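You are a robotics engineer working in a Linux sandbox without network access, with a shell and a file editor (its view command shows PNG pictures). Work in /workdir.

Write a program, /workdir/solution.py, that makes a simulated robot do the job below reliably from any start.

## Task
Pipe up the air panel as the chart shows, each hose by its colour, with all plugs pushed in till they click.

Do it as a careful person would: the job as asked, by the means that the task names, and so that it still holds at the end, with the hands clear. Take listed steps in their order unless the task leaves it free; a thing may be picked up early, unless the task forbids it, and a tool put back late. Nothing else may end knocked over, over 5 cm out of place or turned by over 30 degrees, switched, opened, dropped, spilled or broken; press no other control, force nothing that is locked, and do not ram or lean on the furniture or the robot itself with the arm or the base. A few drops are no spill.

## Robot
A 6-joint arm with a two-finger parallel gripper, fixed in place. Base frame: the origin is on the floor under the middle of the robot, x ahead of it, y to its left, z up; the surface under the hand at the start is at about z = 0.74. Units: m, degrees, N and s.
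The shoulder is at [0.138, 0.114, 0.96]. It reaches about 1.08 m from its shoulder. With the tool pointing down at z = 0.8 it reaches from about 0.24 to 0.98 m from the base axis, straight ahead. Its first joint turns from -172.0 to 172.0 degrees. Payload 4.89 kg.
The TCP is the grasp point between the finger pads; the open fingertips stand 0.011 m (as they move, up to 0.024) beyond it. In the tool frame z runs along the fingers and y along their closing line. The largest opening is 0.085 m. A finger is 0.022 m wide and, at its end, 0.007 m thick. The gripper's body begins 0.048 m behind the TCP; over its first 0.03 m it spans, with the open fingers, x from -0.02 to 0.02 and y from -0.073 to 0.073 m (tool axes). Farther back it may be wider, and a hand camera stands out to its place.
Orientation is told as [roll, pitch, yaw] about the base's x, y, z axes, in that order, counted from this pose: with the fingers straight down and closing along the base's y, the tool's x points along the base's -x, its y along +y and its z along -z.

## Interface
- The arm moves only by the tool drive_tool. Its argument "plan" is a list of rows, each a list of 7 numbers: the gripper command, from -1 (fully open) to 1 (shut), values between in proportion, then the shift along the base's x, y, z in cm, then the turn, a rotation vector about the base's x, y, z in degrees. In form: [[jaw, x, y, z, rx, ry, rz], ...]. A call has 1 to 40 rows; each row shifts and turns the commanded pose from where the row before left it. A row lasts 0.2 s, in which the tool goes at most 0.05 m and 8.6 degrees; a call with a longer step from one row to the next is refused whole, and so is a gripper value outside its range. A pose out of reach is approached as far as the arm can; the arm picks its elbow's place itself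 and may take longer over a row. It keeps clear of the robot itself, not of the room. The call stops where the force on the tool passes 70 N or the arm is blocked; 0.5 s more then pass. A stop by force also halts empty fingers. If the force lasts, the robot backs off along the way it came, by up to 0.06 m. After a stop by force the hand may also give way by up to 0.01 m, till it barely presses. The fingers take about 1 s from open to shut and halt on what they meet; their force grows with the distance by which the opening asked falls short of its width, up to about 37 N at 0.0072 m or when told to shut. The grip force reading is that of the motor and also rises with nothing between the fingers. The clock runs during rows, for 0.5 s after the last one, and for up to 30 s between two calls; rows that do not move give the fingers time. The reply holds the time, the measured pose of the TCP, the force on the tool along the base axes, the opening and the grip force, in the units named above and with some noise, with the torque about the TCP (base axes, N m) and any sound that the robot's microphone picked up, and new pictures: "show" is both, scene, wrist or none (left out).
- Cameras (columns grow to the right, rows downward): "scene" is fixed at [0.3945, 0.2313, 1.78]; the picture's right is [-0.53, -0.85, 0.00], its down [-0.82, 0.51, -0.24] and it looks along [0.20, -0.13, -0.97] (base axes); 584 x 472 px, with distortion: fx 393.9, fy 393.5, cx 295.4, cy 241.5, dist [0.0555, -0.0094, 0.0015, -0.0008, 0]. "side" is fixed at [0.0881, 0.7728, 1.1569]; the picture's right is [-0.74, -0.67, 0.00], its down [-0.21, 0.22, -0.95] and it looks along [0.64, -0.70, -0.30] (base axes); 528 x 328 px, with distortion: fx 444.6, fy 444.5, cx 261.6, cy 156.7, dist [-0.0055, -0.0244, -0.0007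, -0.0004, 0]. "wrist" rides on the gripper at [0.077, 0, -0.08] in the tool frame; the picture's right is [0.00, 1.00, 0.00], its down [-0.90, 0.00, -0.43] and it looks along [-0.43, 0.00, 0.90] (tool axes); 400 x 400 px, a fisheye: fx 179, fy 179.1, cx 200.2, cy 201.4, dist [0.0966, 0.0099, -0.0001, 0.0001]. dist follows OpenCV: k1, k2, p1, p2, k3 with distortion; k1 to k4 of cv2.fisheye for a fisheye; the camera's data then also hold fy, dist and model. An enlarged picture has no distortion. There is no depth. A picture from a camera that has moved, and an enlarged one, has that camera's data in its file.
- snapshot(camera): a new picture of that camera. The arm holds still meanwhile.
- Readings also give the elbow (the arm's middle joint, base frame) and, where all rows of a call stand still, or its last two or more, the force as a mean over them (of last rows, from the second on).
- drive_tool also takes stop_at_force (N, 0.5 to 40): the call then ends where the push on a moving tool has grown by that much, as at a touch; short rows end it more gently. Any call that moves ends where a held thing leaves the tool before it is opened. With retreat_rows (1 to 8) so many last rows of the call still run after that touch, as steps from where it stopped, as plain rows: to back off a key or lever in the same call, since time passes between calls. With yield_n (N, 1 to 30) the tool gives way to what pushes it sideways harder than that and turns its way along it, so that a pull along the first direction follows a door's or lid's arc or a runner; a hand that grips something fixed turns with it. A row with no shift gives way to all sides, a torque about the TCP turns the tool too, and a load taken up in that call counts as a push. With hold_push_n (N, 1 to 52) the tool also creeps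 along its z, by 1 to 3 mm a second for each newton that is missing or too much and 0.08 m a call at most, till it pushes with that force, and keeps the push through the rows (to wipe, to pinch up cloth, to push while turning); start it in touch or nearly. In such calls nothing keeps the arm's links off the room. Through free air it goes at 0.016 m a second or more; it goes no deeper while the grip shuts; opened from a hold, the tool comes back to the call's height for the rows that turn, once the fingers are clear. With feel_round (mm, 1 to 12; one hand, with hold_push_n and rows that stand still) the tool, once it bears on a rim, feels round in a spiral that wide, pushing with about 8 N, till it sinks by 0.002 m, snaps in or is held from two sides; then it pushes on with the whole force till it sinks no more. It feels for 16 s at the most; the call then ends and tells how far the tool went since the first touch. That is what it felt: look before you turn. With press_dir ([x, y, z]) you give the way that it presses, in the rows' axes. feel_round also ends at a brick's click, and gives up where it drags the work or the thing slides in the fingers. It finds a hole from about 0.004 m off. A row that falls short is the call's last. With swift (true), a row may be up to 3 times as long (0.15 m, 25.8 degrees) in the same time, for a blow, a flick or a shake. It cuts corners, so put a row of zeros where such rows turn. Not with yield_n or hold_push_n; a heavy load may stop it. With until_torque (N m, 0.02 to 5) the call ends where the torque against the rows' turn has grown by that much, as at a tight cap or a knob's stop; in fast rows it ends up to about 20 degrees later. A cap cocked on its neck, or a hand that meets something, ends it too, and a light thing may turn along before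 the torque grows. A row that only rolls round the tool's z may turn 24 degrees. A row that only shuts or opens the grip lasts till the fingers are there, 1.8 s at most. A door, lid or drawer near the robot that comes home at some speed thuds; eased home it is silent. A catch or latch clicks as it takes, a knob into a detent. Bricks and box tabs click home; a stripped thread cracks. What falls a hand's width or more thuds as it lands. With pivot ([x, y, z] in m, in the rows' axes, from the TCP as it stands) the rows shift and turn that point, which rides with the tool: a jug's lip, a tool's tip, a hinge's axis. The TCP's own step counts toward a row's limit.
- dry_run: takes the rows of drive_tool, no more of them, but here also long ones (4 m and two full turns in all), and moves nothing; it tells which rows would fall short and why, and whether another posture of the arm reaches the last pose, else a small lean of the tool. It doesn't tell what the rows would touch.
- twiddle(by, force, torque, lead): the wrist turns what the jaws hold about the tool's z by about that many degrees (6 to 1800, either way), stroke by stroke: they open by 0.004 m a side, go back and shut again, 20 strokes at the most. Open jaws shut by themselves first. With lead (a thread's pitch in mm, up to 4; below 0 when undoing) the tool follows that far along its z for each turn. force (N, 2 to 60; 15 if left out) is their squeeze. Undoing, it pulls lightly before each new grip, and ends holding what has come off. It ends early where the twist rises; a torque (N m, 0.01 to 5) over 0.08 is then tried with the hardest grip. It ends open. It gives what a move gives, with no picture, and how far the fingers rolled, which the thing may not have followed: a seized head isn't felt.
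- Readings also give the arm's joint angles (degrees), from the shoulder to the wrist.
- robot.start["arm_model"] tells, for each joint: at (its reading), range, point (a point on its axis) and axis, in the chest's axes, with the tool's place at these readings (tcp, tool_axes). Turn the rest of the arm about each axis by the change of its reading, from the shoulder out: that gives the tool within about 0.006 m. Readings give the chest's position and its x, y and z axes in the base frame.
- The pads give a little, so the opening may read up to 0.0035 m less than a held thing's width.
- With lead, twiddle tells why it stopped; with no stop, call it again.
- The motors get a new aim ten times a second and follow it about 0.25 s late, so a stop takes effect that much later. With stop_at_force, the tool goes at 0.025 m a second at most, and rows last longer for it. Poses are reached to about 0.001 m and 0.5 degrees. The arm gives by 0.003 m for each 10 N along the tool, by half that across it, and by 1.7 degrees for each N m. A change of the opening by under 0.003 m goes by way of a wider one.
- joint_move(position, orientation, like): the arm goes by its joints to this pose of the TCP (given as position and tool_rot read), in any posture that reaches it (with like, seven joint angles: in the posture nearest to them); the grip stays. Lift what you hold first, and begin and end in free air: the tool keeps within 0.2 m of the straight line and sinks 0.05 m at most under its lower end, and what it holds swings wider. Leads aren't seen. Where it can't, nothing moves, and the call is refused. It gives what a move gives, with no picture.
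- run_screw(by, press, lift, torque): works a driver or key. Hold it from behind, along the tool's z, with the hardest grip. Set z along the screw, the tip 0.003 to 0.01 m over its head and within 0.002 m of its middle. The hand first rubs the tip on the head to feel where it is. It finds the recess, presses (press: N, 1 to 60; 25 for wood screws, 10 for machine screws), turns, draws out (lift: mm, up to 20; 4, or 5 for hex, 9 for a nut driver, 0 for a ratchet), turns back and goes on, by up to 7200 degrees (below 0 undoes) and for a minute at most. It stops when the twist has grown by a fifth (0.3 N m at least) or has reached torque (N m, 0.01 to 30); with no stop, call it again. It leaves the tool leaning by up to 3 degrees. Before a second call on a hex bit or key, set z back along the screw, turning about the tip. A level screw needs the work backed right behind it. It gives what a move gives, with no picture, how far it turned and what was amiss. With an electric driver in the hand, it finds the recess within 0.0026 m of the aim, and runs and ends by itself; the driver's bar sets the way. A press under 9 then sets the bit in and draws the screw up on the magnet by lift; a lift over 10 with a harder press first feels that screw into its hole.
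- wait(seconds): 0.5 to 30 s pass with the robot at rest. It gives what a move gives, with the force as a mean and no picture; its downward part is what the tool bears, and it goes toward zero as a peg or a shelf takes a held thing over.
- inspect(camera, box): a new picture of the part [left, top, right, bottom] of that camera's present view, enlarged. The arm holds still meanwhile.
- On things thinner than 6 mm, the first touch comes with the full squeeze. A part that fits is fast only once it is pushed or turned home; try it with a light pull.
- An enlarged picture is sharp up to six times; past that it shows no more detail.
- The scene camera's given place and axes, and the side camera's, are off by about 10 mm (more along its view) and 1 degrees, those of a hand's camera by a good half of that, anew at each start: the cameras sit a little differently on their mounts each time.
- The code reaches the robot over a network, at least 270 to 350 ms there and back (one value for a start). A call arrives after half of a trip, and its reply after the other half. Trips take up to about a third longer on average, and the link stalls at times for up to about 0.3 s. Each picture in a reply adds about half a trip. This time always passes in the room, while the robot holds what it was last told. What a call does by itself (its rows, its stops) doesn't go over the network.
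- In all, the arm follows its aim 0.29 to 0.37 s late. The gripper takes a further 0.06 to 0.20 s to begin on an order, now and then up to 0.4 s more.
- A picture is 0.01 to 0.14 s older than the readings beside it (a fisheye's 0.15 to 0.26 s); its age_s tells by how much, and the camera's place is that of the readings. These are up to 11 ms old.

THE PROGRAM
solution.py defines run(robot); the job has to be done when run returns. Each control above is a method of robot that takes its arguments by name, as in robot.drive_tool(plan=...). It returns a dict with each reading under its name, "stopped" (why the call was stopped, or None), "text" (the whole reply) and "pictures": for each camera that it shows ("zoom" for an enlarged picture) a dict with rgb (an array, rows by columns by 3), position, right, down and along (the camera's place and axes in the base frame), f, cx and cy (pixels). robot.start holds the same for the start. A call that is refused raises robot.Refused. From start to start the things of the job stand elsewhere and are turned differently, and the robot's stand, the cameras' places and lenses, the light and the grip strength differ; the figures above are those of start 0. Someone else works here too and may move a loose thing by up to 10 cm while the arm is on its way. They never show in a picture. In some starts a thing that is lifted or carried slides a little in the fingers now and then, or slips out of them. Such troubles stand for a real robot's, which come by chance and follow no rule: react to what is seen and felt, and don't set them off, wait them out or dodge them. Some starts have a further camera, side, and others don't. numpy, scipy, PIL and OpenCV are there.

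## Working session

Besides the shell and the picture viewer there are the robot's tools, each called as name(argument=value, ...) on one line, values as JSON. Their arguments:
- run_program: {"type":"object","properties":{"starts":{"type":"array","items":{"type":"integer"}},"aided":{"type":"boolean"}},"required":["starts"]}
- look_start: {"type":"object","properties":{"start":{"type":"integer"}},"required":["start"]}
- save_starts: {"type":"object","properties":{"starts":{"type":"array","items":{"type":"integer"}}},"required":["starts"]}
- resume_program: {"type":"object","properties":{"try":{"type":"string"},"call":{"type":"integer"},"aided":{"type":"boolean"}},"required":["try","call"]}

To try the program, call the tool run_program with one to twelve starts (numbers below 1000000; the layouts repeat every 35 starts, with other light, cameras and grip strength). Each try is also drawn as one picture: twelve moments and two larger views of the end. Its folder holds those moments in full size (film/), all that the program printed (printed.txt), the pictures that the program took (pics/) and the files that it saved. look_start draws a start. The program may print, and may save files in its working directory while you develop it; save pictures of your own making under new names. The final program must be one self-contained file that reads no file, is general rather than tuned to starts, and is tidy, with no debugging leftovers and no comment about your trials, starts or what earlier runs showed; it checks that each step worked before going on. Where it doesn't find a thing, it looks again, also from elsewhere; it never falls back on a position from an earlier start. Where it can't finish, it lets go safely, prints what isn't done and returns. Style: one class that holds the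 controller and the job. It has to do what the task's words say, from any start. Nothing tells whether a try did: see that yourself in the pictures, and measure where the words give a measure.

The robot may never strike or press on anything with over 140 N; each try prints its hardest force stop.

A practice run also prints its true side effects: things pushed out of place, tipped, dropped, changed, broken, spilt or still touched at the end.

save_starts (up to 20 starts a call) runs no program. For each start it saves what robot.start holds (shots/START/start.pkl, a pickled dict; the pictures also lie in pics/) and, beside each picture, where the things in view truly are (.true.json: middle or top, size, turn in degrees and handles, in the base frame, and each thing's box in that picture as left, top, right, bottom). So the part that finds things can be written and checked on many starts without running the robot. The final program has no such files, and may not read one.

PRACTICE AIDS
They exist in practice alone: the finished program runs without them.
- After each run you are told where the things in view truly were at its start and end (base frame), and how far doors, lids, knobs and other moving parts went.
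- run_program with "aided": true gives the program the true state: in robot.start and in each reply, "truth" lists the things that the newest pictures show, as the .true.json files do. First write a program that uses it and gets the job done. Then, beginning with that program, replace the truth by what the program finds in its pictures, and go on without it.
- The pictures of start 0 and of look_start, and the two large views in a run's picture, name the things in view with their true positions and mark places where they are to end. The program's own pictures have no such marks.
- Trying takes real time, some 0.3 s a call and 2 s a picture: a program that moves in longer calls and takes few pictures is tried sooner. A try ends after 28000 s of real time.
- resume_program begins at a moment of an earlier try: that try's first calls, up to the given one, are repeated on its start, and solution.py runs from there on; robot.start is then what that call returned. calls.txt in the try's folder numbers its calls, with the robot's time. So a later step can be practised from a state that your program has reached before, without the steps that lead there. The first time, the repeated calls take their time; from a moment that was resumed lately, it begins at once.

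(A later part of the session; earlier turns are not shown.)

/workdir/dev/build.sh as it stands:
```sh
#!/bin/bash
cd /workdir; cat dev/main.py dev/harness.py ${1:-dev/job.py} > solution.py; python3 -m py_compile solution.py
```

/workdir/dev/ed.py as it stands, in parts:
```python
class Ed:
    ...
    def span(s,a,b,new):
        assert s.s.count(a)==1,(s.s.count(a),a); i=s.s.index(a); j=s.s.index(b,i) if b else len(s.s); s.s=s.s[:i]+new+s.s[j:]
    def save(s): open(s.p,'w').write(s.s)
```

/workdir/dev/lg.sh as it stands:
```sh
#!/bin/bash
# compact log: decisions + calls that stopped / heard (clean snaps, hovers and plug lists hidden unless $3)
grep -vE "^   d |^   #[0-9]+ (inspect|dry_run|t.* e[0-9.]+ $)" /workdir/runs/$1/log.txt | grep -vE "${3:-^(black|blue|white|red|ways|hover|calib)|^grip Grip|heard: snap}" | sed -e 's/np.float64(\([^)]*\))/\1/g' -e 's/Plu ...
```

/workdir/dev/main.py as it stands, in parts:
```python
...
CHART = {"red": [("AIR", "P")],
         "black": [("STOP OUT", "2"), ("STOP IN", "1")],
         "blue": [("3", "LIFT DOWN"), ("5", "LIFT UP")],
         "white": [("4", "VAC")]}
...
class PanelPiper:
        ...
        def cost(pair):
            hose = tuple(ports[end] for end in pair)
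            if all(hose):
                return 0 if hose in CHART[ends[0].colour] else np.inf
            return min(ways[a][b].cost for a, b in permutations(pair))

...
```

View /tmp/survey.png

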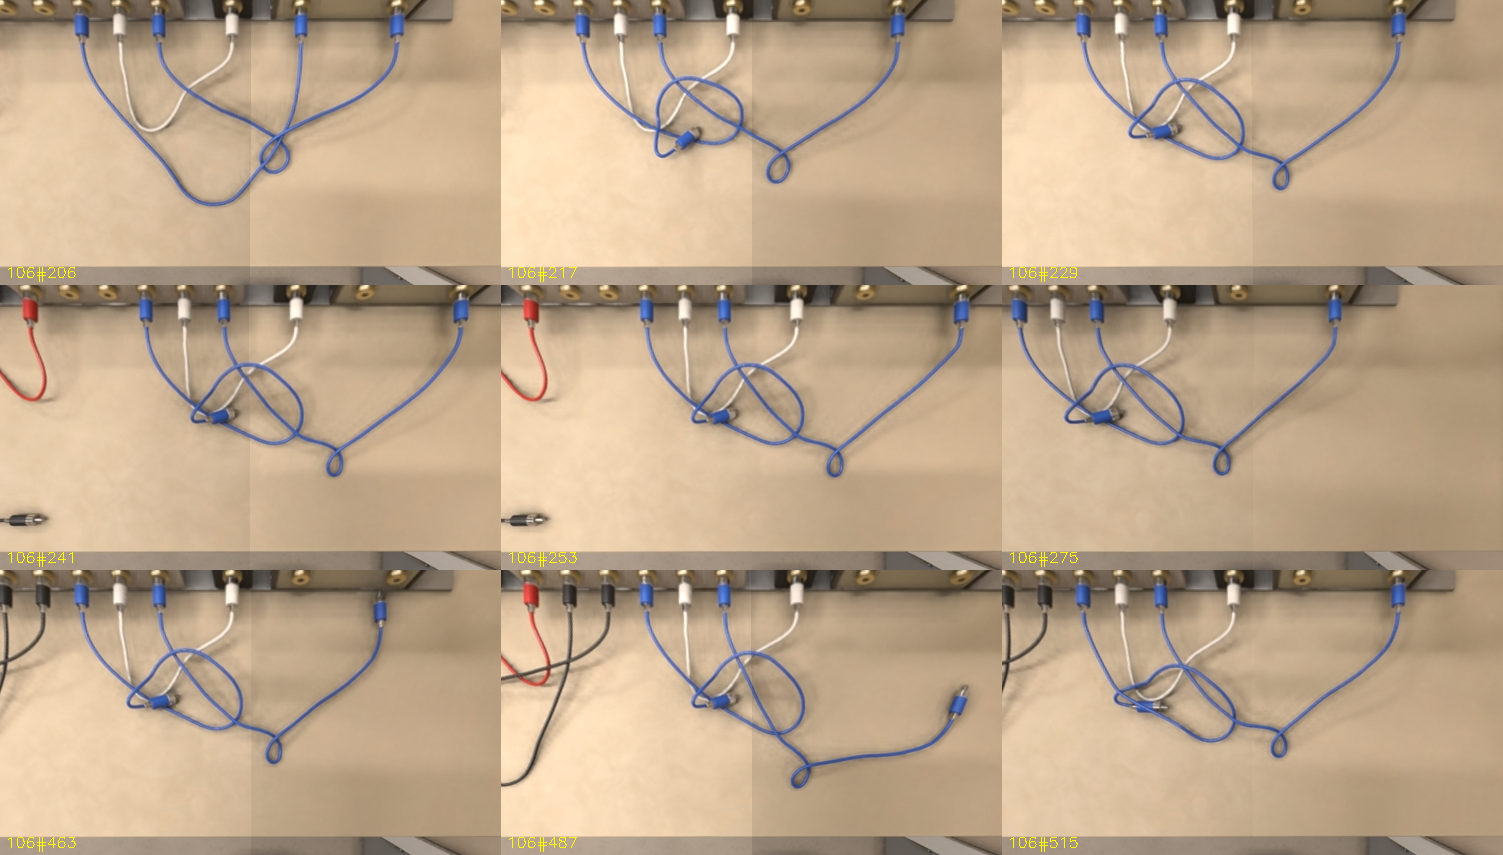

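```bash
cd /workdir/dev; cat ed.py; cat t55.py; cat t53.py; cat off.py; ./lg.sh 024_start106 170 '^(calib|white|red)|^grip Grip|heard: snap' | tail -32
```

```text
class Ed:
    def __init__(s,p='main.py'): s.p=p; s.s=open(p).read()
    def sub(s,a,b):
        assert s.s.count(a)==1,(s.s.count(a),a); s.s=s.s.replace(a,b)
    def span(s,a,b,new):
        assert s.s.count(a)==1,(s.s.count(a),a); i=s.s.index(a); j=s.s.index(b,i) if b else len(s.s); s.s=s.s[:i]+new+s.s[j:]
    def save(s): open(s.p,'w').write(s.s)
from off import *
out=[]
for a in sys.argv[1:]:
    run,c,colour=a.split(':'); k=next(k for k in kept(run,'survey') if k['call']>=int(c)); b=jobfor(k); m=smaps(b,k)
    g=b.grid(np.array([-0.17,k['middle'],PLUG_RADIUS]),X,Y,0.21,0.37,CELL); im=np.ascontiguousarray(u8(b.rectify(k['pictures'],g)))
    ends,ports,W=b.find_ends(m,colour); px=lambda p:tuple(((p[:2]-m['corner'])/CELL).astype(int)[::-1].tolist())
    print(a,[(p.centre[:2].round(3).tolist(),round(p.heading),round(float(p.score),2)) for p in b.find_plugs(m,colour)],ports,[[round(w.cost) for w in r] for r in W])
    for e in ends: cv2.circle(im,px(e.centre),4,(0,255,0) if e.score else (255,0,255),1)
    for w,cl in zip([r[-1] for r in W[:3]],((255,0,0),(0,200,0),(255,255,0))):
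        for p in w.points[::3]: cv2.circle(im,px(p),1,cl,-1)
    out.append(im[80:400,170:650][::-1,::-1])
mont(out,3,out='/tmp/a.png')
# replay the surveys of runs through the new loose_ends, with memory
import os; os.environ['OMP_NUM_THREADS']=os.environ['OPENBLAS_NUM_THREADS']='1'
from off import *
from multiprocessing import Pool
_m=sys.modules['main']
def one(a):
    run,colour=a.split(':'); L=[]; _m.print=lambda *x:L.append(x); mem={}; out=[a]
    for k in kept(run,'survey'):
        if (k['middle']>-0.1)!=(colour in('black','red')): continue
        b=jobfor(k); b.astray={}
        if colour in b.pairings and colour in mem and len(mem[colour][0])==4:   # take over noted moves
            old=b.pairings[colour][0]; i,j=linear_sum_assignment(np.linalg.norm(mem[colour][0][:,None]-old,axis=-1)); mem[colour][0][i]=old[j]
        b.pairings=mem; E=b.loose_ends(smaps(b,k),colour)
        out.append(f"{k['call']} {[e[0] for e in L[-2][1]]} {L[-1][1]} {b.astray.get(colour)} {[list(e.goals) for e in E]}".replace('STOP ','').replace('LIFT ',''))
    return '\n'.join(out)
from scipy.optimize import linear_sum_assignment
if __name__=='__main__':
    for o in Pool(2).map(one,sys.argv[1:]): print(o)
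import sys,pickle,glob,time; sys.path.insert(0,'/workdir/dev')
from main import *
from mont import mont
from types import SimpleNamespace as NS
_S=pickle.load(open('/workdir/shots/0/start.pkl','rb'))
def jobfor(k):
    b=PanelPiper(NS(start=_S)); b.origin=k['origin']; b.heading=k['heading']; return b
def kept(run,tag=None):
    return [k for k in pickle.load(open(f'/workdir/runs/{run}/keep.pkl','rb')) if tag is None or k['tag']==tag]
def u8(a): return np.clip(np.nan_to_num(a),0,255).astype(np.uint8)
import json
def truth_plugs(s,b):
    d=json.load(open(f'/workdir/shots/{s}/pics/000_scene.true.json'))
    return [(t['name'].split()[0], b.to_panel(np.array(t['centre']))) for t in d['things'] if t['name'].endswith('plug')]
import main as _m
_m.keep=lambda *a,**k:None
_jobfor=jobfor
def jobfor(k):
    b=_jobfor(k)
    if 'state' in k: vars(b).update(k['state'])
    elif 'seated' in k: b.seated=k['seated']
    b.outline=b.hand_outline(); b.leans=b.leans or {p:(0,0) for p in PORTS}
    return b
def smaps(b,k): return b.colour_maps(k['pictures'],np.array([-0.17,k['middle'],PLUG_RADIUS]),0.21,0.37)
--> 'blue', ([-0.002, -0.492 ,  0.007     ]), 354.0 s0.0) LIFT UP
tug 35 [-0.121 -0.394  0.   ] -52 (0, 0) -> [-0.221 -0.354] plug to [-0.091 -0.436] 0.059
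   #583 t1469.6 n22 p[0.660, -0.007, 0.769] F[1.9, -3.0, 0.4] o0.002 ["stopped in row 4: force
seat gap LIFT DOWN 0.86 0.002
blue [('3', 0, 1.0), ('LIFT DOWN', 0, 1.0), ('5', 0, 1.0), ([-0.008, -0.258], 759, 0.0)]
ways [(3, [1, 0, 3, 2]), (27, [3, 2, 1, 0]), (34, [2, 3, 0, 1])] 1
--> 'blue', ([-0.007, -0.258,  0.007     ]), 759.0 s0.0) LIFT UP
tug 11 [-0.067 -0.282  0.   ] -19 (0, 0) -> [-0.157 -0.312] plug to [-0.098 -0.288] 0.057
   #595 t1500.0 n21 p[0.635, 0.070, 0.794] F[1.7, 2.3, -0.5] o0.002 ["stopped in row 17: force
   #598 t1505.8 n7 p[0.673, -0.008, 1.042] F[-0.2, -0.1, 0.6] o0.021 ['heard: pop']
seat gap LIFT DOWN 0.81 0.002
seat lost 3 0.0 -0.003
blue [('LIFT DOWN', 0, 1.0), ('5', 0, 1.0), ([-0.089, -0.19], 26, np.float32(0.94)), ([-0.154, -0.264], -156, np.float32(0.77))]
ways [(16, [2, 3, 0, 1]), (20, [3, 2, 1, 0]), (25, [1, 0, 3, 2])] 2
--> 'blue', ([-0.089, -0.19 ]), 26.0 snp.float32(0.939)) None
tug 7 [-0.131 -0.218  0.   ] 49 (0, 0) -> [-0.201 -0.198] plug to [-0.159 -0.17 ] 0.062
seat gap LIFT DOWN 0.85 0.002
blue [('LIFT DOWN', 0, 1.0), ('5', 0, 1.0), ([-0.16, -0.159], 46, np.float32(0.99)), ([-0.18, -0.22], 0, np.float32(0.97))]
ways [(16, [2, 3, 0, 1]), (22, [1, 0, 3, 2]), (25, [3, 2, 1, 0])] 2
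--> 'blue', ([-0.18 , -0.22 ]), 0.0 snp.float32(0.973)) LIFT UP
hover [ 0.    -0.001  0.   ] 0.0 1.0
seat gap LIFT DOWN 0.92 0.002
blue [('LIFT DOWN', 0, 1.0), ('5', 0, 1.0), ('LIFT UP', 0, 1.0), ([-0.152, -0.157], 62, np.float32(1.02))]
ways [(15, [3, 2, 1, 0]), (20, [1, 0, 3, 2]), (33, [2, 3, 0, 1])] 1
--> 'blue', ([-0.152, -0.157]), 62.0 snp.float32(1.019)) 3
hover [ 0.    -0.003  0.   ] 0.0 1.04
seat gap LIFT DOWN 0.98 0.002
blue [('3', 0, 1.0), ('LIFT DOWN', 0, 1.0), ('5', 0, 1.0), ('LIFT UP', 0, 1.0)]
ways [(17, [1, 0, 3, 2]), (18, [3, 2, 1, 0]), (44, [2, 3, 0, 1])] 1
black [('STOP OUT', 0, 1.0), ('2', 0, 1.0), ('STOP IN', 0, 1.0), ('1', 0, 1.0)]
ways [(0, [1, 0, 3, 2]), (45, [3, 2, 1, 0]), (72, [2, 3, 0, 1])] 1
Not done: the right hose is not fully home in LIFT DOWN.
```

```bash
cd /workdir/dev; cp main.py main_v8c.py; python3 - <<'E'
from ed import Ed
e=Ed()
e.span('''        def cost(pair):
            hose = tuple(ports[end] for end in pair)''','''        lonely = 0''','''        def cost(pair):
            hose = tuple(ports[end] for end in pair)
            against_chart = all(hose) * (-10 if hose in CHART[ends[0].colour] else 10)
            return min(ways[a][b].cost for a, b in permutations(pair)) + against_chart

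''')
e.save()
E
python3 t55.py 024_start106:217:blue 024_start106:229:blue 024_start106:275:blue 024_start107:190:blue 024_start107:229:blue 024_start106:647:blue
```

```text
024_start106:217:blue [([-0.137, -0.232], -106, 0.78), ([-0.128, -0.203], 76, 0.69)] ['3', 'LIFT DOWN', '5', None] [[50, 29, 41, 32, 14], [29, 50, 23, 38, 23], [41, 25, 50, 25, 21], [50, 34, 24, 50, 18]]
024_start106:229:blue [([-0.128, -0.2], -82, 0.78)] ['3', 'LIFT DOWN', '5', None] [[42, 27, 37, 42, 16], [26, 50, 33, 50, 22], [35, 37, 50, 20, 20], [42, 50, 19, 50, 16]]
024_start106:275:blue [([-0.128, -0.198], -80, 0.82)] ['3', 'LIFT DOWN', '5', None] [[40, 24, 33, 38, 16], [24, 50, 32, 50, 22], [36, 37, 50, 20, 20], [45, 50, 24, 50, 21]]
024_start107:190:blue [] ['LIFT DOWN', '5', 'LIFT UP', None] [[50, 50, 14, 13, 13], [50, 50, 33, 33, 15], [14, 50, 50, 50, 12], [9, 50, 47, 46, 8]]
024_start107:229:blue [] ['LIFT DOWN', '5', 'LIFT UP', None] [[49, 50, 12, 36, 11], [50, 45, 39, 13, 13], [14, 50, 50, 50, 12], [50, 13, 50, 34, 12]]
024_start106:647:blue [([-0.032, -0.245], -170, 0.73)] ['3', 'LIFT DOWN', '5', 'LIFT UP'] [[50, 50, 50, 50, 48], [50, 50, 50, 50, 50], [50, 50, 50, 50, 44], [50, 50, 50, 50, 50]]
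```

View /tmp/a.png

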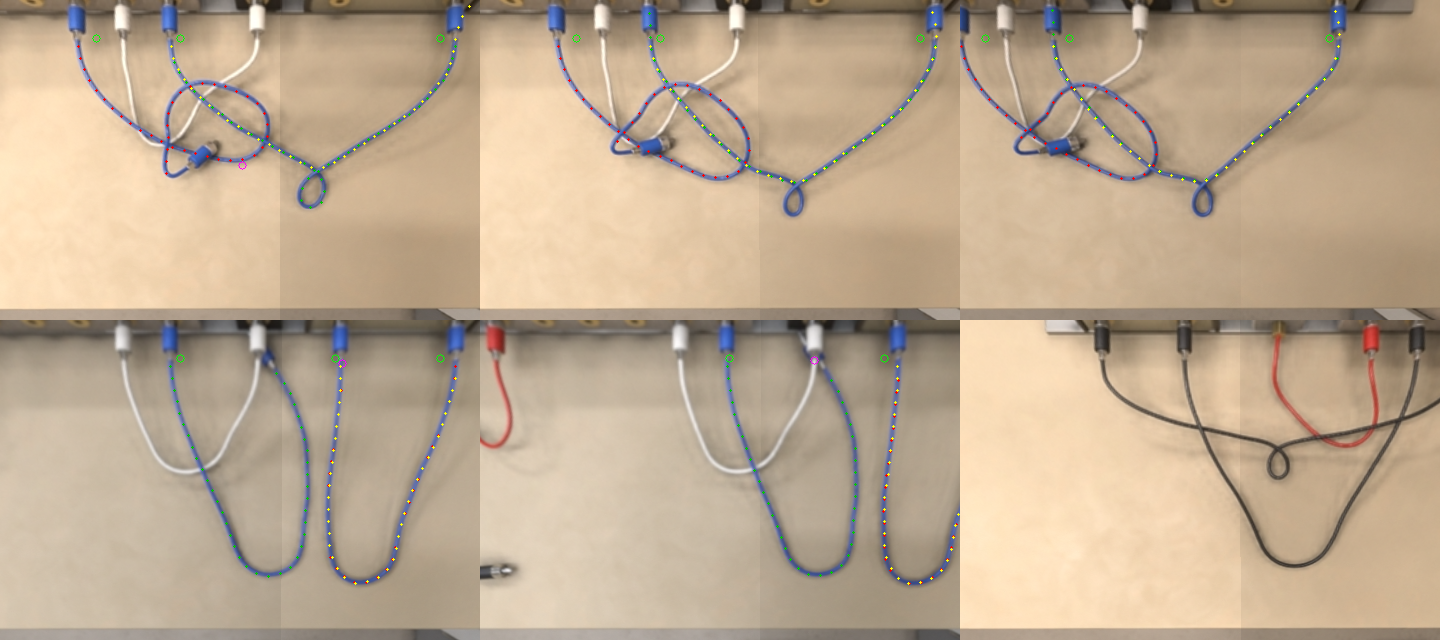

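```bash
cd /workdir/dev; sed -i 's/all(hose) \* (-10 if hose in CHART\[ends\[0\].colour\] else 10)/all(hose) * (-5 if hose in CHART[ends[0].colour] else 5)/' main.py; grep -n "against_chart =" main.py; ./build.sh; tail -3 ../solution.py
```

```text
545:            against_chart = all(hose) * (-5 if hose in CHART[ends[0].colour] else 5)
    finally: _pickle.dump(KEEP, open('keep.pkl', 'wb'))
def develop(job):
    job.pipe_up()
```

run_program(starts=[117,118,119,120,121,122,123,124,125,126,127,128])

```text
start 117: the program ran to its end; ended at 579 s after 217 calls; force stops 0; side effects: none; picture: runs/025_start117/film.png
truly, at the start (base frame, m): black air hose middle [0.524, 0.429, 0.743]; black hose plug middle [0.496, 0.29, 0.747], turned 179.0 degrees; black hose plug middle [0.552, 0.297, 0.747], turned 179.0 degrees; black air hose middle [0.581, 0.514, 0.743]; black hose plug middle [0.578, 0.38, 0.747], turned 12.0 degrees; black hose plug middle [0.633, 0.381, 0.747], turned 149.0 degrees; blue air hose middle [0.545, -0.127, 0.742]; blue hose plug middle [0.481, -0.004, 0.747], turned -154.0 degrees; blue hose plug middle [0.535, 0.011, 0.747], turned -155.0 degrees; white air hose middle [0.596, 0.07, 0.743]; white hose plug middle [0.532, 0.13, 0.747], turned -25.0 degrees; white hose plug middle [0.582, 0.156, 0.747], turned -90.0 degrees; blue air hose middle [0.662, -0.208, 0.742]; blue hose plug middle [0.634, -0.073, 0.747], turned -169.0 degrees; blue hose plug middle [0.69, -0.073, 0.747], turned -170.0 degrees; red air hose middle [0.693, 0.27, 0.746]
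truly, at the end (base frame, m): black air hose middle [0.633, 0.346, 0.768]; black hose plug middle [0.724, 0.191, 0.78], turned 89.0 degrees; black hose plug middle [0.724, 0.52, 0.78], turned -94.0 degrees; black air hose middle [0.622, 0.37, 0.76]; black hose plug middle [0.724, 0.233, 0.78], turned -101.0 degrees; black hose plug middle [0.724, 0.445, 0.78], turned -91.0 degrees; blue air hose middle [0.623, -0.024, 0.765]; blue hose plug middle [0.724, 0.149, 0.78], turned 88.0 degrees; blue hose plug middle [0.724, -0.195, 0.78], turned 73.0 degrees; white air hose middle [0.646, 0.045, 0.767]; white hose plug middle [0.724, 0.107, 0.78], turned 90.0 degrees; white hose plug middle [0.724, -0.015, 0.78], turned 91.0 degrees; blue air hose middle [0.594, -0.014, 0.757]; blue hose plug middle [0.724, 0.065, 0.78], turned 91.0 degrees; blue hose plug middle [0.724, -0.09, 0.78], turned -91.0 degrees; red air hose middle [0.67, 0.311, 0.756]
All hoses are plugged in.

start 118: the program ran to its end; ended at 622 s after 238 calls; force stops 0; side effects: none; picture: runs/025_start118/film.png
truly, at the start (base frame, m): black air hose middle [0.513, 0.453, 0.74]; black hose plug middle [0.545, 0.318, 0.747], turned -153.0 degrees; black hose plug middle [0.595, 0.343, 0.747], turned -154.0 degrees; black air hose middle [0.73, 0.457, 0.742]; black hose plug middle [0.713, 0.319, 0.747], turned 163.0 degrees; black hose plug middle [0.769, 0.323, 0.747], turned 12.0 degrees; blue air hose middle [0.603, -0.162, 0.742]; blue hose plug middle [0.534, -0.042, 0.747], turned -151.0 degrees; blue hose plug middle [0.588, -0.024, 0.747], turned -152.0 degrees; white air hose middle [0.552, 0.052, 0.743]; white hose plug middle [0.58, 0.134, 0.747],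 turned -91.0 degrees; white hose plug middle [0.625, 0.1, 0.747], turned -156.0 degrees; blue air hose middle [0.678, -0.058, 0.742]; blue hose plug middle [0.688, 0.08, 0.747], turned 175.0 degrees; blue hose plug middle [0.742, 0.065, 0.747], turned 174.0 degrees; red air hose middle [0.722, 0.287, 0.746]
truly, at the end (base frame, m): black air hose middle [0.649, 0.342, 0.757]; black hose plug middle [0.774, 0.233, 0.78], turned 97.0 degrees; black hose plug middle [0.774, 0.445, 0.78], turned -90.0 degrees; black air hose middle [0.693, 0.354, 0.768]; black hose plug middle [0.774, 0.52, 0.78], turned -92.0 degrees; black hose plug middle [0.774, 0.191, 0.78], turned 88.0 degrees; blue air hose middle [0.674, -0.024, 0.762]; blue hose plug middle [0.774, 0.149, 0.78], turned 88.0 degrees; blue hose plug middle [0.774, -0.195, 0.78], turned 110.0 degrees; white air hose middle [0.696, 0.045, 0.77]; white hose plug middle [0.774, 0.107, 0.78], turned 86.0 degrees; white hose plug middle [0.774, -0.015, 0.78], turned -100.0 degrees; blue air hose middle [0.648, -0.029, 0.756]; blue hose plug middle [0.774, 0.065, 0.78], turned 74.0 degrees; blue hose plug middle [0.774, -0.09, 0.78], turned -87.0 degrees; red air hose middle [0.719, 0.307, 0.77]
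All hoses are plugged in.

start 119: the program ran to its end; ended at 748 s after 282 calls; force stops 0; side effects: none; picture: runs/025_start119/film.png
truly, at the start (base frame, m): black air hose middle [0.607, 0.666, 0.742]; black hose plug middle [0.613, 0.518, 0.747], turned 12.0 degrees; black hose plug middle [0.648, 0.549, 0.747], turned 4.0 degrees; black air hose middle [0.702, 0.593, 0.742]; black hose plug middle [0.707, 0.461, 0.747], turned -164.0 degrees; black hose plug middle [0.765, 0.463, 0.747], turned 28.0 degrees; blue air hose middle [0.576, -0.096, 0.742]; blue hose plug middle [0.613, 0.038, 0.747], turned 153.0 degrees; blue hose plug middle [0.663, 0.012, 0.747], turned 153.0 degrees; white air hose middle [0.677, 0.122, 0.743]; white hose plug middle [0.644, 0.203, 0.747], turned -49.0 degrees; white hose plug middle [0.699, 0.206, 0.747], turned -115.0 degrees; blue air hose middle [0.795, -0.025, 0.742]; blue hose plug middle [0.719, 0.078, 0.747], turned -130.0 degrees; blue hose plug middle [0.762, 0.114, 0.747], turned -134.0 degrees; red air hose middle [0.754, 0.395, 0.746]
truly, at the end (base frame, m): black air hose middle [0.746, 0.456, 0.767]; black hose plug middle [0.824, 0.62, 0.78], turned -91.0 degrees; black hose plug middle [0.824, 0.291, 0.78], turned -89.0 degrees; black air hose middle [0.7, 0.441, 0.756]; black hose plug middle [0.824, 0.333, 0.78], turned -91.0 degrees; black hose plug middle [0.824, 0.545, 0.78], turned -93.0 degrees; blue air hose middle [0.724, 0.077, 0.762]; blue hose plug middle [0.824, 0.249, 0.78], turned 97.0 degrees; blue hose plug middle [0.824, -0.095, 0.78], turned 98.0 degrees; white air hose middle [0.745, 0.146, 0.771]; white hose plug middle [0.824, 0.207, 0.78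], turned -96.0 degrees; white hose plug middle [0.824, 0.085, 0.78], turned 84.0 degrees; blue air hose middle [0.695, 0.101, 0.756]; blue hose plug middle [0.824, 0.165, 0.78], turned -102.0 degrees; blue hose plug middle [0.824, 0.01, 0.78], turned -95.0 degrees; red air hose middle [0.769, 0.411, 0.757]
All hoses are plugged in.

start 120: the program ran to its end; ended at 641 s after 243 calls; force stops 0; side effects: none; picture: runs/025_start120/film.png
truly, at the start (base frame, m): black air hose middle [0.529, 0.557, 0.742]; black hose plug middle [0.489, 0.417, 0.747], turned 168.0 degrees; black hose plug middle [0.568, 0.428, 0.747], turned -7.0 degrees; black air hose middle [0.573, 0.468, 0.743]; black hose plug middle [0.611, 0.333, 0.747], turned -146.0 degrees; black hose plug middle [0.661, 0.365, 0.747], turned -160.0 degrees; blue air hose middle [0.547, -0.23, 0.742]; blue hose plug middle [0.513, -0.096, 0.747], turned -167.0 degrees; blue hose plug middle [0.569, -0.093, 0.747], turned -168.0 degrees; white air hose middle [0.536, 0.147, 0.743]; white hose plug middle [0.532, 0.234, 0.747], turned -69.0 degrees; white hose plug middle [0.586, 0.219, 0.747], turned -134.0 degrees; blue air hose middle [0.644, -0.207, 0.742]; blue hose plug middle [0.651, -0.068, 0.747], turned 176.0 degrees; blue hose plug middle [0.705, -0.083, 0.747], turned 175.0 degrees; red air hose middle [0.671, 0.285, 0.746]
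truly, at the end (base frame, m): black air hose middle [0.619, 0.359, 0.762]; black hose plug middle [0.724, 0.191, 0.78], turned -88.0 degrees; black hose plug middle [0.724, 0.52, 0.78], turned 139.0 degrees; black air hose middle [0.603, 0.349, 0.756]; black hose plug middle [0.724, 0.233, 0.78], turned -92.0 degrees; black hose plug middle [0.724, 0.445, 0.78], turned -94.0 degrees; blue air hose middle [0.623, -0.023, 0.765]; blue hose plug middle [0.724, 0.149, 0.78], turned -56.0 degrees; blue hose plug middle [0.724, -0.195, 0.78], turned 95.0 degrees; white air hose middle [0.646, 0.045, 0.767]; white hose plug middle [0.724, 0.107, 0.78], turned 90.0 degrees; white hose plug middle [0.724, -0.015, 0.78], turned -117.0 degrees; blue air hose middle [0.593, -0.012, 0.758]; blue hose plug middle [0.724, 0.065, 0.78], turned 93.0 degrees; blue hose plug middle [0.724, -0.09, 0.78], turned -90.0 degrees; red air hose middle [0.669, 0.313, 0.757]
All hoses are plugged in.

start 121: the program ran to its end; ended at 620 s after 233 calls; force stops 0; side effects: none; picture: runs/025_start121/film.png
truly, at the start (base frame, m): black air hose middle [0.599, 0.507, 0.742]; black hose plug middle [0.581, 0.37, 0.747], turned 12.0 degrees; black hose plug middle [0.637, 0.374, 0.747], turned 14.0 degrees; black air hose middle [0.785, 0.514, 0.742]; black hose plug middle [0.704, 0.405, 0.747], turned -28.0 degrees; black hose plug middle [0.752, 0.377, 0.747], turned -25.0 degrees; blue air hose middle [0.671, -0.106, 0.743]; blue hose plug middle [0.609, 0.022, 0.747], turned 169.0 degrees; blue hose plug middle [0.673, 0.03, 0.747], turned 9.0 degrees; white air hose middle [0.692, 0.191, 0.743]; white hose plug middle [0.635, 0.257, 0.747], turned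 -37.0 degrees; white hose plug middle [0.687, 0.278, 0.747], turned -107.0 degrees; blue air hose middle [0.674, -0.016, 0.744]; blue hose plug middle [0.689, 0.123, 0.747], turned 162.0 degrees; blue hose plug middle [0.739, 0.104, 0.747], turned 159.0 degrees; red air hose middle [0.763, 0.341, 0.746]
truly, at the end (base frame, m): black air hose middle [0.72, 0.406, 0.761]; black hose plug middle [0.824, 0.241, 0.78], turned -85.0 degrees; black hose plug middle [0.824, 0.57, 0.78], turned -90.0 degrees; black air hose middle [0.7, 0.385, 0.755]; black hose plug middle [0.824, 0.283, 0.78], turned 78.0 degrees; black hose plug middle [0.824, 0.495, 0.78], turned -98.0 degrees; blue air hose middle [0.724, 0.027, 0.763]; blue hose plug middle [0.824, 0.199, 0.78], turned -83.0 degrees; blue hose plug middle [0.824, -0.145, 0.78], turned -95.0 degrees; white air hose middle [0.746, 0.096, 0.765]; white hose plug middle [0.824, 0.157, 0.78], turned 91.0 degrees; white hose plug middle [0.824, 0.035, 0.78], turned -142.0 degrees; blue air hose middle [0.695, 0.024, 0.755]; blue hose plug middle [0.824, 0.115, 0.78], turned 105.0 degrees; blue hose plug middle [0.824, -0.04, 0.779], turned 100.0 degrees; red air hose middle [0.769, 0.362, 0.757]
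All hoses are plugged in.

start 122: the program ran to its end; ended at 656 s after 247 calls; force stops 0; side effects: none; picture: runs/025_start122/film.png
truly, at the start (base frame, m): black air hose middle [0.655, 0.643, 0.742]; black hose plug middle [0.593, 0.52, 0.747], turned -8.0 degrees; black hose plug middle [0.647, 0.505, 0.747], turned -6.0 degrees; black air hose middle [0.782, 0.62, 0.742]; black hose plug middle [0.701, 0.508, 0.747], turned -17.0 degrees; black hose plug middle [0.752, 0.485, 0.747], turned -15.0 degrees; blue air hose middle [0.693, 0.043, 0.742]; blue hose plug middle [0.706, 0.16, 0.747], turned -158.0 degrees; blue hose plug middle [0.761, 0.168, 0.747], turned -162.0 degrees; white air hose middle [0.661, 0.295, 0.743]; white hose plug middle [0.598, 0.356, 0.747], turned -26.0 degrees; white hose plug middle [0.648, 0.382, 0.747], turned -92.0 degrees; blue air hose middle [0.788, -0.085, 0.742]; blue hose plug middle [0.718, 0.032, 0.747], turned -128.0 degrees; blue hose plug middle [0.769, 0.055, 0.747], turned -152.0 degrees; red air hose middle [0.756, 0.385, 0.746]
truly, at the end (base frame, m): black air hose middle [0.72, 0.457, 0.76]; black hose plug middle [0.824, 0.291, 0.78], turned -91.0 degrees; black hose plug middle [0.824, 0.62, 0.78], turned -91.0 degrees; black air hose middle [0.7, 0.442, 0.756]; black hose plug middle [0.824, 0.333, 0.78], turned -85.0 degrees; black hose plug middle [0.824, 0.545, 0.78], turned -90.0 degrees; blue air hose middle [0.728, 0.083, 0.762]; blue hose plug middle [0.824, 0.249, 0.78], turned 86.0 degrees; blue hose plug middle [0.824, -0.095, 0.78], turned 92.0 degrees; white air hose middle [0.746, 0.145, 0.768]; white hose plug middle [0.824, 0.207, 0.78], turned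 91.0 degrees; white hose plug middle [0.824, 0.085, 0.78], turned -93.0 degrees; blue air hose middle [0.707, 0.087, 0.756]; blue hose plug middle [0.824, 0.01, 0.78], turned -99.0 degrees; blue hose plug middle [0.824, 0.165, 0.78], turned -81.0 degrees; red air hose middle [0.768, 0.411, 0.758]
All hoses are plugged in.

start 123: the program ran to its end; ended at 679 s after 253 calls; force stops 0; side effects: none; picture: runs/025_start123/film.png
truly, at the start (base frame, m): black air hose middle [0.67, 0.729, 0.743]; black hose plug middle [0.68, 0.59, 0.747], turned 28.0 degrees; black hose plug middle [0.733, 0.606, 0.747], turned -120.0 degrees; black air hose middle [0.727, 0.582, 0.742]; black hose plug middle [0.642, 0.473, 0.747], turned -14.0 degrees; black hose plug middle [0.692, 0.448, 0.747], turned -7.0 degrees; blue air hose middle [0.526, 0.071, 0.742]; blue hose plug middle [0.547, 0.208, 0.747], turned 162.0 degrees; blue hose plug middle [0.6, 0.189, 0.747], turned 171.0 degrees; white air hose middle [0.588, 0.231, 0.743]; white hose plug middle [0.554, 0.297, 0.747], turned -26.0 degrees; white hose plug middle [0.609, 0.295, 0.747], turned -162.0 degrees; blue air hose middle [0.755, -0.055, 0.742]; blue hose plug middle [0.695, 0.058, 0.747], turned -138.0 degrees; blue hose plug middle [0.743, 0.088, 0.747], turned -141.0 degrees; red air hose middle [0.716, 0.438, 0.746]
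truly, at the end (base frame, m): black air hose middle [0.67, 0.506, 0.761]; black hose plug middle [0.774, 0.341, 0.781], turned -65.0 degrees; black hose plug middle [0.774, 0.67, 0.78], turned -91.0 degrees; black air hose middle [0.649, 0.49, 0.755]; black hose plug middle [0.774, 0.383, 0.78], turned -110.0 degrees; black hose plug middle [0.774, 0.595, 0.78], turned -91.0 degrees; blue air hose middle [0.673, 0.127, 0.764]; blue hose plug middle [0.774, 0.299, 0.78], turned 89.0 degrees; blue hose plug middle [0.774, -0.045, 0.78], turned 95.0 degrees; white air hose middle [0.708, 0.198, 0.77]; white hose plug middle [0.774, 0.257, 0.78], turned 91.0 degrees; white hose plug middle [0.774, 0.135, 0.78], turned -62.0 degrees; blue air hose middle [0.645, 0.152, 0.758]; blue hose plug middle [0.774, 0.215, 0.78], turned 87.0 degrees; blue hose plug middle [0.774, 0.06, 0.78], turned -87.0 degrees; red air hose middle [0.719, 0.463, 0.757]
All hoses are plugged in.

start 124: the program ran to its end; ended at 677 s after 253 calls; force stops 0; side effects: none; picture: runs/025_start124/film.png
truly, at the start (base frame, m): black air hose middle [0.497, 0.673, 0.742]; black hose plug middle [0.516, 0.536, 0.747], turned 26.0 degrees; black hose plug middle [0.569, 0.555, 0.747], turned 27.0 degrees; black air hose middle [0.552, 0.638, 0.743]; black hose plug middle [0.551, 0.523, 0.747], turned 31.0 degrees; black hose plug middle [0.617, 0.496, 0.747], turned 13.0 degrees; blue air hose middle [0.588, -0.083, 0.742]; blue hose plug middle [0.507, 0.048, 0.747], turned 22.0 degrees; blue hose plug middle [0.574, 0.035, 0.747], turned 28.0 degrees; white air hose middle [0.522, 0.288, 0.743]; white hose plug middle [0.478, 0.363, 0.747], turned -41.0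 degrees; white hose plug middle [0.532, 0.374, 0.747], turned -107.0 degrees; blue air hose middle [0.659, 0.025, 0.742]; blue hose plug middle [0.615, 0.156, 0.747], turned 1.0 degrees; blue hose plug middle [0.67, 0.164, 0.747], turned -173.0 degrees; red air hose middle [0.698, 0.405, 0.748]
truly, at the end (base frame, m): black air hose middle [0.619, 0.509, 0.762]; black hose plug middle [0.724, 0.341, 0.78], turned 93.0 degrees; black hose plug middle [0.724, 0.67, 0.78], turned -90.0 degrees; black air hose middle [0.602, 0.498, 0.756]; black hose plug middle [0.724, 0.383, 0.78], turned 119.0 degrees; black hose plug middle [0.724, 0.595, 0.78], turned 91.0 degrees; blue air hose middle [0.596, 0.122, 0.755]; blue hose plug middle [0.724, 0.215, 0.78], turned 90.0 degrees; blue hose plug middle [0.724, 0.06, 0.78], turned -94.0 degrees; white air hose middle [0.645, 0.195, 0.772]; white hose plug middle [0.724, 0.257, 0.78], turned 95.0 degrees; white hose plug middle [0.724, 0.135, 0.78], turned -87.0 degrees; blue air hose middle [0.637, 0.127, 0.771]; blue hose plug middle [0.724, -0.045, 0.78], turned -91.0 degrees; blue hose plug middle [0.724, 0.299, 0.78], turned -27.0 degrees; red air hose middle [0.668, 0.456, 0.76]
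All hoses are plugged in.

start 125: the program ran to its end; ended at 648 s after 247 calls; force stops 0; side effects: none; picture: runs/025_start125/film.png
truly, at the start (base frame, m): black air hose middle [0.697, 0.546, 0.742]; black hose plug middle [0.654, 0.414, 0.747], turned 2.0 degrees; black hose plug middle [0.71, 0.408, 0.747], turned 4.0 degrees; black air hose middle [0.777, 0.537, 0.742]; black hose plug middle [0.756, 0.4, 0.747], turned 10.0 degrees; black hose plug middle [0.812, 0.403, 0.747], turned 13.0 degrees; blue air hose middle [0.721, -0.066, 0.742]; blue hose plug middle [0.655, 0.054, 0.747], turned 12.0 degrees; blue hose plug middle [0.708, 0.073, 0.747], turned -13.0 degrees; white air hose middle [0.716, 0.234, 0.743]; white hose plug middle [0.695, 0.319, 0.747], turned -57.0 degrees; white hose plug middle [0.75, 0.314, 0.747], turned -123.0 degrees; blue air hose middle [0.812, -0.1, 0.742]; blue hose plug middle [0.781, 0.036, 0.747], turned -173.0 degrees; blue hose plug middle [0.837, 0.035, 0.747], turned -173.0 degrees; red air hose middle [0.822, 0.335, 0.746]
truly, at the end (base frame, m): black air hose middle [0.77, 0.407, 0.76]; black hose plug middle [0.874, 0.241, 0.78], turned -93.0 degrees; black hose plug middle [0.874, 0.57, 0.78], turned -90.0 degrees; black air hose middle [0.75, 0.391, 0.755]; black hose plug middle [0.874, 0.283, 0.78], turned -91.0 degrees; black hose plug middle [0.874, 0.495, 0.78], turned -90.0 degrees; blue air hose middle [0.774, 0.027, 0.762]; blue hose plug middle [0.874, 0.199, 0.78], turned -60.0 degrees; blue hose plug middle [0.874, -0.145, 0.78], turned 94.0 degrees; white air hose middle [0.796, 0.095, 0.77]; white hose plug middle [0.874, 0.157, 0.78], turned 90.0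 degrees; white hose plug middle [0.874, 0.035, 0.78], turned -82.0 degrees; blue air hose middle [0.744, 0.035, 0.755]; blue hose plug middle [0.874, 0.115, 0.78], turned -104.0 degrees; blue hose plug middle [0.874, -0.04, 0.78], turned -96.0 degrees; red air hose middle [0.819, 0.364, 0.756]
All hoses are plugged in.

start 126: the program ran to its end; ended at 683 s after 259 calls; force stops 0; side effects: none; picture: runs/025_start126/film.png
truly, at the start (base frame, m): black air hose middle [0.578, 0.537, 0.742]; black hose plug middle [0.507, 0.418, 0.747], turned 155.0 degrees; black hose plug middle [0.559, 0.4, 0.747], turned -6.0 degrees; black air hose middle [0.613, 0.572, 0.745]; black hose plug middle [0.618, 0.428, 0.747], turned 8.0 degrees; black hose plug middle [0.666, 0.452, 0.747], turned 122.0 degrees; blue air hose middle [0.535, -0.121, 0.742]; blue hose plug middle [0.487, 0.009, 0.747], turned -161.0 degrees; blue hose plug middle [0.542, 0.017, 0.747], turned -162.0 degrees; white air hose middle [0.511, 0.199, 0.743]; white hose plug middle [0.509, 0.286, 0.747], turned -70.0 degrees; white hose plug middle [0.562, 0.27, 0.747], turned -136.0 degrees; blue air hose middle [0.694, -0.019, 0.742]; blue hose plug middle [0.62, 0.088, 0.747], turned -137.0 degrees; blue hose plug middle [0.666, 0.121, 0.747], turned -139.0 degrees; red air hose middle [0.68, 0.318, 0.746]
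truly, at the end (base frame, m): black air hose middle [0.62, 0.406, 0.761]; black hose plug middle [0.724, 0.241, 0.78], turned 93.0 degrees; black hose plug middle [0.724, 0.57, 0.78], turned -99.0 degrees; black air hose middle [0.599, 0.389, 0.756]; black hose plug middle [0.724, 0.283, 0.78], turned -91.0 degrees; black hose plug middle [0.724, 0.495, 0.78], turned 100.0 degrees; blue air hose middle [0.623, 0.029, 0.762]; blue hose plug middle [0.724, 0.199, 0.78], turned 87.0 degrees; blue hose plug middle [0.724, -0.145, 0.78], turned 92.0 degrees; white air hose middle [0.646, 0.095, 0.769]; white hose plug middle [0.724, 0.157, 0.779], turned 114.0 degrees; white hose plug middle [0.724, 0.035, 0.78], turned 92.0 degrees; blue air hose middle [0.596, 0.052, 0.756]; blue hose plug middle [0.724, 0.115, 0.78], turned 97.0 degrees; blue hose plug middle [0.724, -0.04, 0.78], turned -93.0 degrees; red air hose middle [0.668, 0.36, 0.759]
All hoses are plugged in.

start 127: the program ran to its end; ended at 668 s after 243 calls; force stops 0; side effects: none; picture: runs/025_start127/film.png
truly, at the start (base frame, m): black air hose middle [0.607, 0.515, 0.743]; black hose plug middle [0.579, 0.378, 0.747], turned 14.0 degrees; black hose plug middle [0.639, 0.38, 0.748], turned -102.0 degrees; black air hose middle [0.657, 0.414, 0.742]; black hose plug middle [0.577, 0.3, 0.747], turned -7.0 degrees; black hose plug middle [0.63, 0.279, 0.747], turned 18.0 degrees; blue air hose middle [0.546, -0.157, 0.742]; blue hose plug middle [0.508, -0.023, 0.747], turned -165.0 degrees; blue hose plug middle [0.564, -0.019, 0.747], turned -166.0 degrees; white air hose middle [0.59, 0.126, 0.743]; white hose plug middle [0.564, 0.209, 0.747], turned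 -50.0 degrees; white hose plug middle [0.62, 0.208, 0.747], turned -91.0 degrees; blue air hose middle [0.665, -0.213, 0.742]; blue hose plug middle [0.589, -0.097, 0.747], turned -148.0 degrees; blue hose plug middle [0.641, -0.076, 0.747], turned -149.0 degrees; red air hose middle [0.671, 0.218, 0.747]
truly, at the end (base frame, m): black air hose middle [0.601, 0.302, 0.755]; black hose plug middle [0.724, 0.183, 0.78], turned -94.0 degrees; black hose plug middle [0.724, 0.395, 0.78], turned -94.0 degrees; black air hose middle [0.62, 0.305, 0.76]; black hose plug middle [0.724, 0.141, 0.78], turned -96.0 degrees; black hose plug middle [0.724, 0.47, 0.78], turned 97.0 degrees; blue air hose middle [0.602, -0.099, 0.757]; blue hose plug middle [0.724, 0.015, 0.78], turned 92.0 degrees; blue hose plug middle [0.724, -0.14, 0.78], turned 92.0 degrees; white air hose middle [0.646, -0.005, 0.766]; white hose plug middle [0.724, 0.057, 0.78], turned 90.0 degrees; white hose plug middle [0.724, -0.065, 0.78], turned 106.0 degrees; blue air hose middle [0.624, -0.072, 0.764]; blue hose plug middle [0.724, 0.099, 0.78], turned -99.0 degrees; blue hose plug middle [0.724, -0.245, 0.78], turned -89.0 degrees; red air hose middle [0.673, 0.254, 0.764]
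All hoses are plugged in.

start 128: the program ran to its end; ended at 1600 s after 632 calls; force stops 0; side effects: none; picture: runs/025_start128/film.png
truly, at the start (base frame, m): black air hose middle [0.718, 0.627, 0.742]; black hose plug middle [0.611, 0.54, 0.747], turned -32.0 degrees; black hose plug middle [0.654, 0.505, 0.747], turned -29.0 degrees; black air hose middle [0.685, 0.556, 0.745]; black hose plug middle [0.635, 0.429, 0.747], turned -3.0 degrees; black hose plug middle [0.69, 0.42, 0.747], turned -6.0 degrees; blue air hose middle [0.685, -0.089, 0.744]; blue hose plug middle [0.599, 0.017, 0.747], turned 24.0 degrees; blue hose plug middle [0.645, 0.045, 0.747], turned 23.0 degrees; white air hose middle [0.62, 0.19, 0.743]; white hose plug middle [0.578, 0.266, 0.747], turned -42.0 degrees; white hose plug middle [0.633, 0.276, 0.747], turned -108.0 degrees; blue air hose middle [0.678, -0.089, 0.744]; blue hose plug middle [0.725, 0.043, 0.747], turned 126.0 degrees; blue hose plug middle [0.765, 0.015, 0.747], turned 147.0 degrees; red air hose middle [0.763, 0.378, 0.746]
truly, at the end (base frame, m): black air hose middle [0.72, 0.458, 0.76]; black hose plug middle [0.824, 0.291, 0.78], turned -92.0 degrees; black hose plug middle [0.823, 0.62, 0.779], turned -94.0 degrees; black air hose middle [0.707, 0.442, 0.755]; black hose plug middle [0.824, 0.333, 0.78], turned -98.0 degrees; black hose plug middle [0.824, 0.545, 0.78], turned -92.0 degrees; blue air hose middle [0.743, 0.083, 0.77]; blue hose plug middle [0.824, 0.249, 0.78], turned -90.0 degrees; blue hose plug middle [0.822, -0.094, 0.78], turned -95.0 degrees; white air hose middle [0.756, 0.172, 0.777]; white hose plug middle [0.824, 0.207, 0.78], turned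 93.0 degrees; white hose plug middle [0.823, 0.086, 0.78], turned -90.0 degrees; blue air hose middle [0.732, 0.132, 0.768]; blue hose plug middle [0.823, 0.165, 0.781], turned -79.0 degrees; blue hose plug middle [0.823, 0.011, 0.779], turned 95.0 degrees; red air hose middle [0.767, 0.413, 0.759]
All hoses are plugged in.
```

```bash
cd /workdir/dev; python3 an.py 025
```

```text
025_start117 |IN|OUT|P|DOWN|VAC|4|(blue) tug2@119|UP|5|3|1|2
025_start118 |IN tug3@22|IN|OUT|(black) tug2@59|P|UP|DOWN|VAC|5|4|3|1|2 tug2@207|2
025_start119 |IN|OUT tug33@38|OUT|(black) tug2@65 stop@72|P|UP|DOWN|5|VAC|4|3 tug9@178|3|1 stop@220 stop@223 stop@226 put_back@227|1|2 tug3@251|2
025_start120 |IN|OUT|(black) tug2@52|P|DOWN|VAC|4|(blue) tug2@131|UP|5|3 tug5@177|3|1|2
025_start121 |IN tug2@22|IN|OUT|P|UP|DOWN|VAC|4|5|3 tug2@167|3|1|2
025_start122 |IN|OUT|P tug4@54|P|UP|DOWN|5 tug3@119|5|VAC|4|3 tug14@181 stop@186|3|1|2
025_start123 |OUT|(black) tug2@36|IN clutter_0.43@50|(black) tug2@64 stop@69|P|DOWN|VAC|4|(blue) tug2@141|UP|5|3|1|2 tug2@222|2
025_start124 |IN|OUT|P|UP tug2@73|UP stop@90|UP|(blue) tug2@111|DOWN|(blue) tug3@139|5|3|VAC|4|1|2
025_start125 |IN|OUT tug2@38|OUT|P|UP|DOWN tug2@103|DOWN|5|VAC|4|3 tug11@181|3|1|2
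025_start126 |IN|OUT|(black) tug2@52|P|UP|DOWN tug2@101|DOWN|5|VAC|4|3 tug6@179 stop@184|3|1|2 tug2@228|2
025_start127 |IN|OUT|P tug10@54|P|UP|DOWN|VAC|4|5|3 tug2@167 seat_gap_5_0.74_0.0018@179 stop@184|3|1|2
025_start128 |IN|OUT|P|DOWN tug2@73|DOWN|VAC|4|(blue) tug10@133|(blue) tug9@145|UP clutter_0.03@159 stop@162|UP clutter_0.03@169 stop@172|UP tug2@177|UP|(blue) tug4@205|(blue) tug14@217 stop@222|(blue) tug8@229|(blue) tug2@241|(blue) tug5@253 stop@258|(blue) tug6@265 stop@272|(blue) tug6@277 stop@282|1|2|(blue) tug8@322|(blue) tug7@334 stop@339 seat_wrong_['LIFT_UP']@344 !pop@349 put_back@349|(blue) tug2@355|UP clutter_0.05@369 stop@372|UP unseen@379|UP tug28@382|(blue) tug13@394|UP|3 tug10@427|3 clutter_0.3@439|5 tug5@455 stop@462|5 tug4@469 seat_gap_LIFT_UP_1.0_0.003@479 stop@484|5 tug9@491 stop@496|5 clutter_0.1@503 seat_gap_4_0.82_0.0018@512 stop@517|5 tug3@524|5 tug32@536 stop@543|5 tug35@548|5 tug19@565 stop@570|5 clutter_0.24@577 !slip@583 put_back@583 stop@584 seat_gap_LIFT_UP_1.0_0.0023@589 stop@594|5 clutter_0.12@601 stop@607 put_back@607|5 clutter_0.56@615
```

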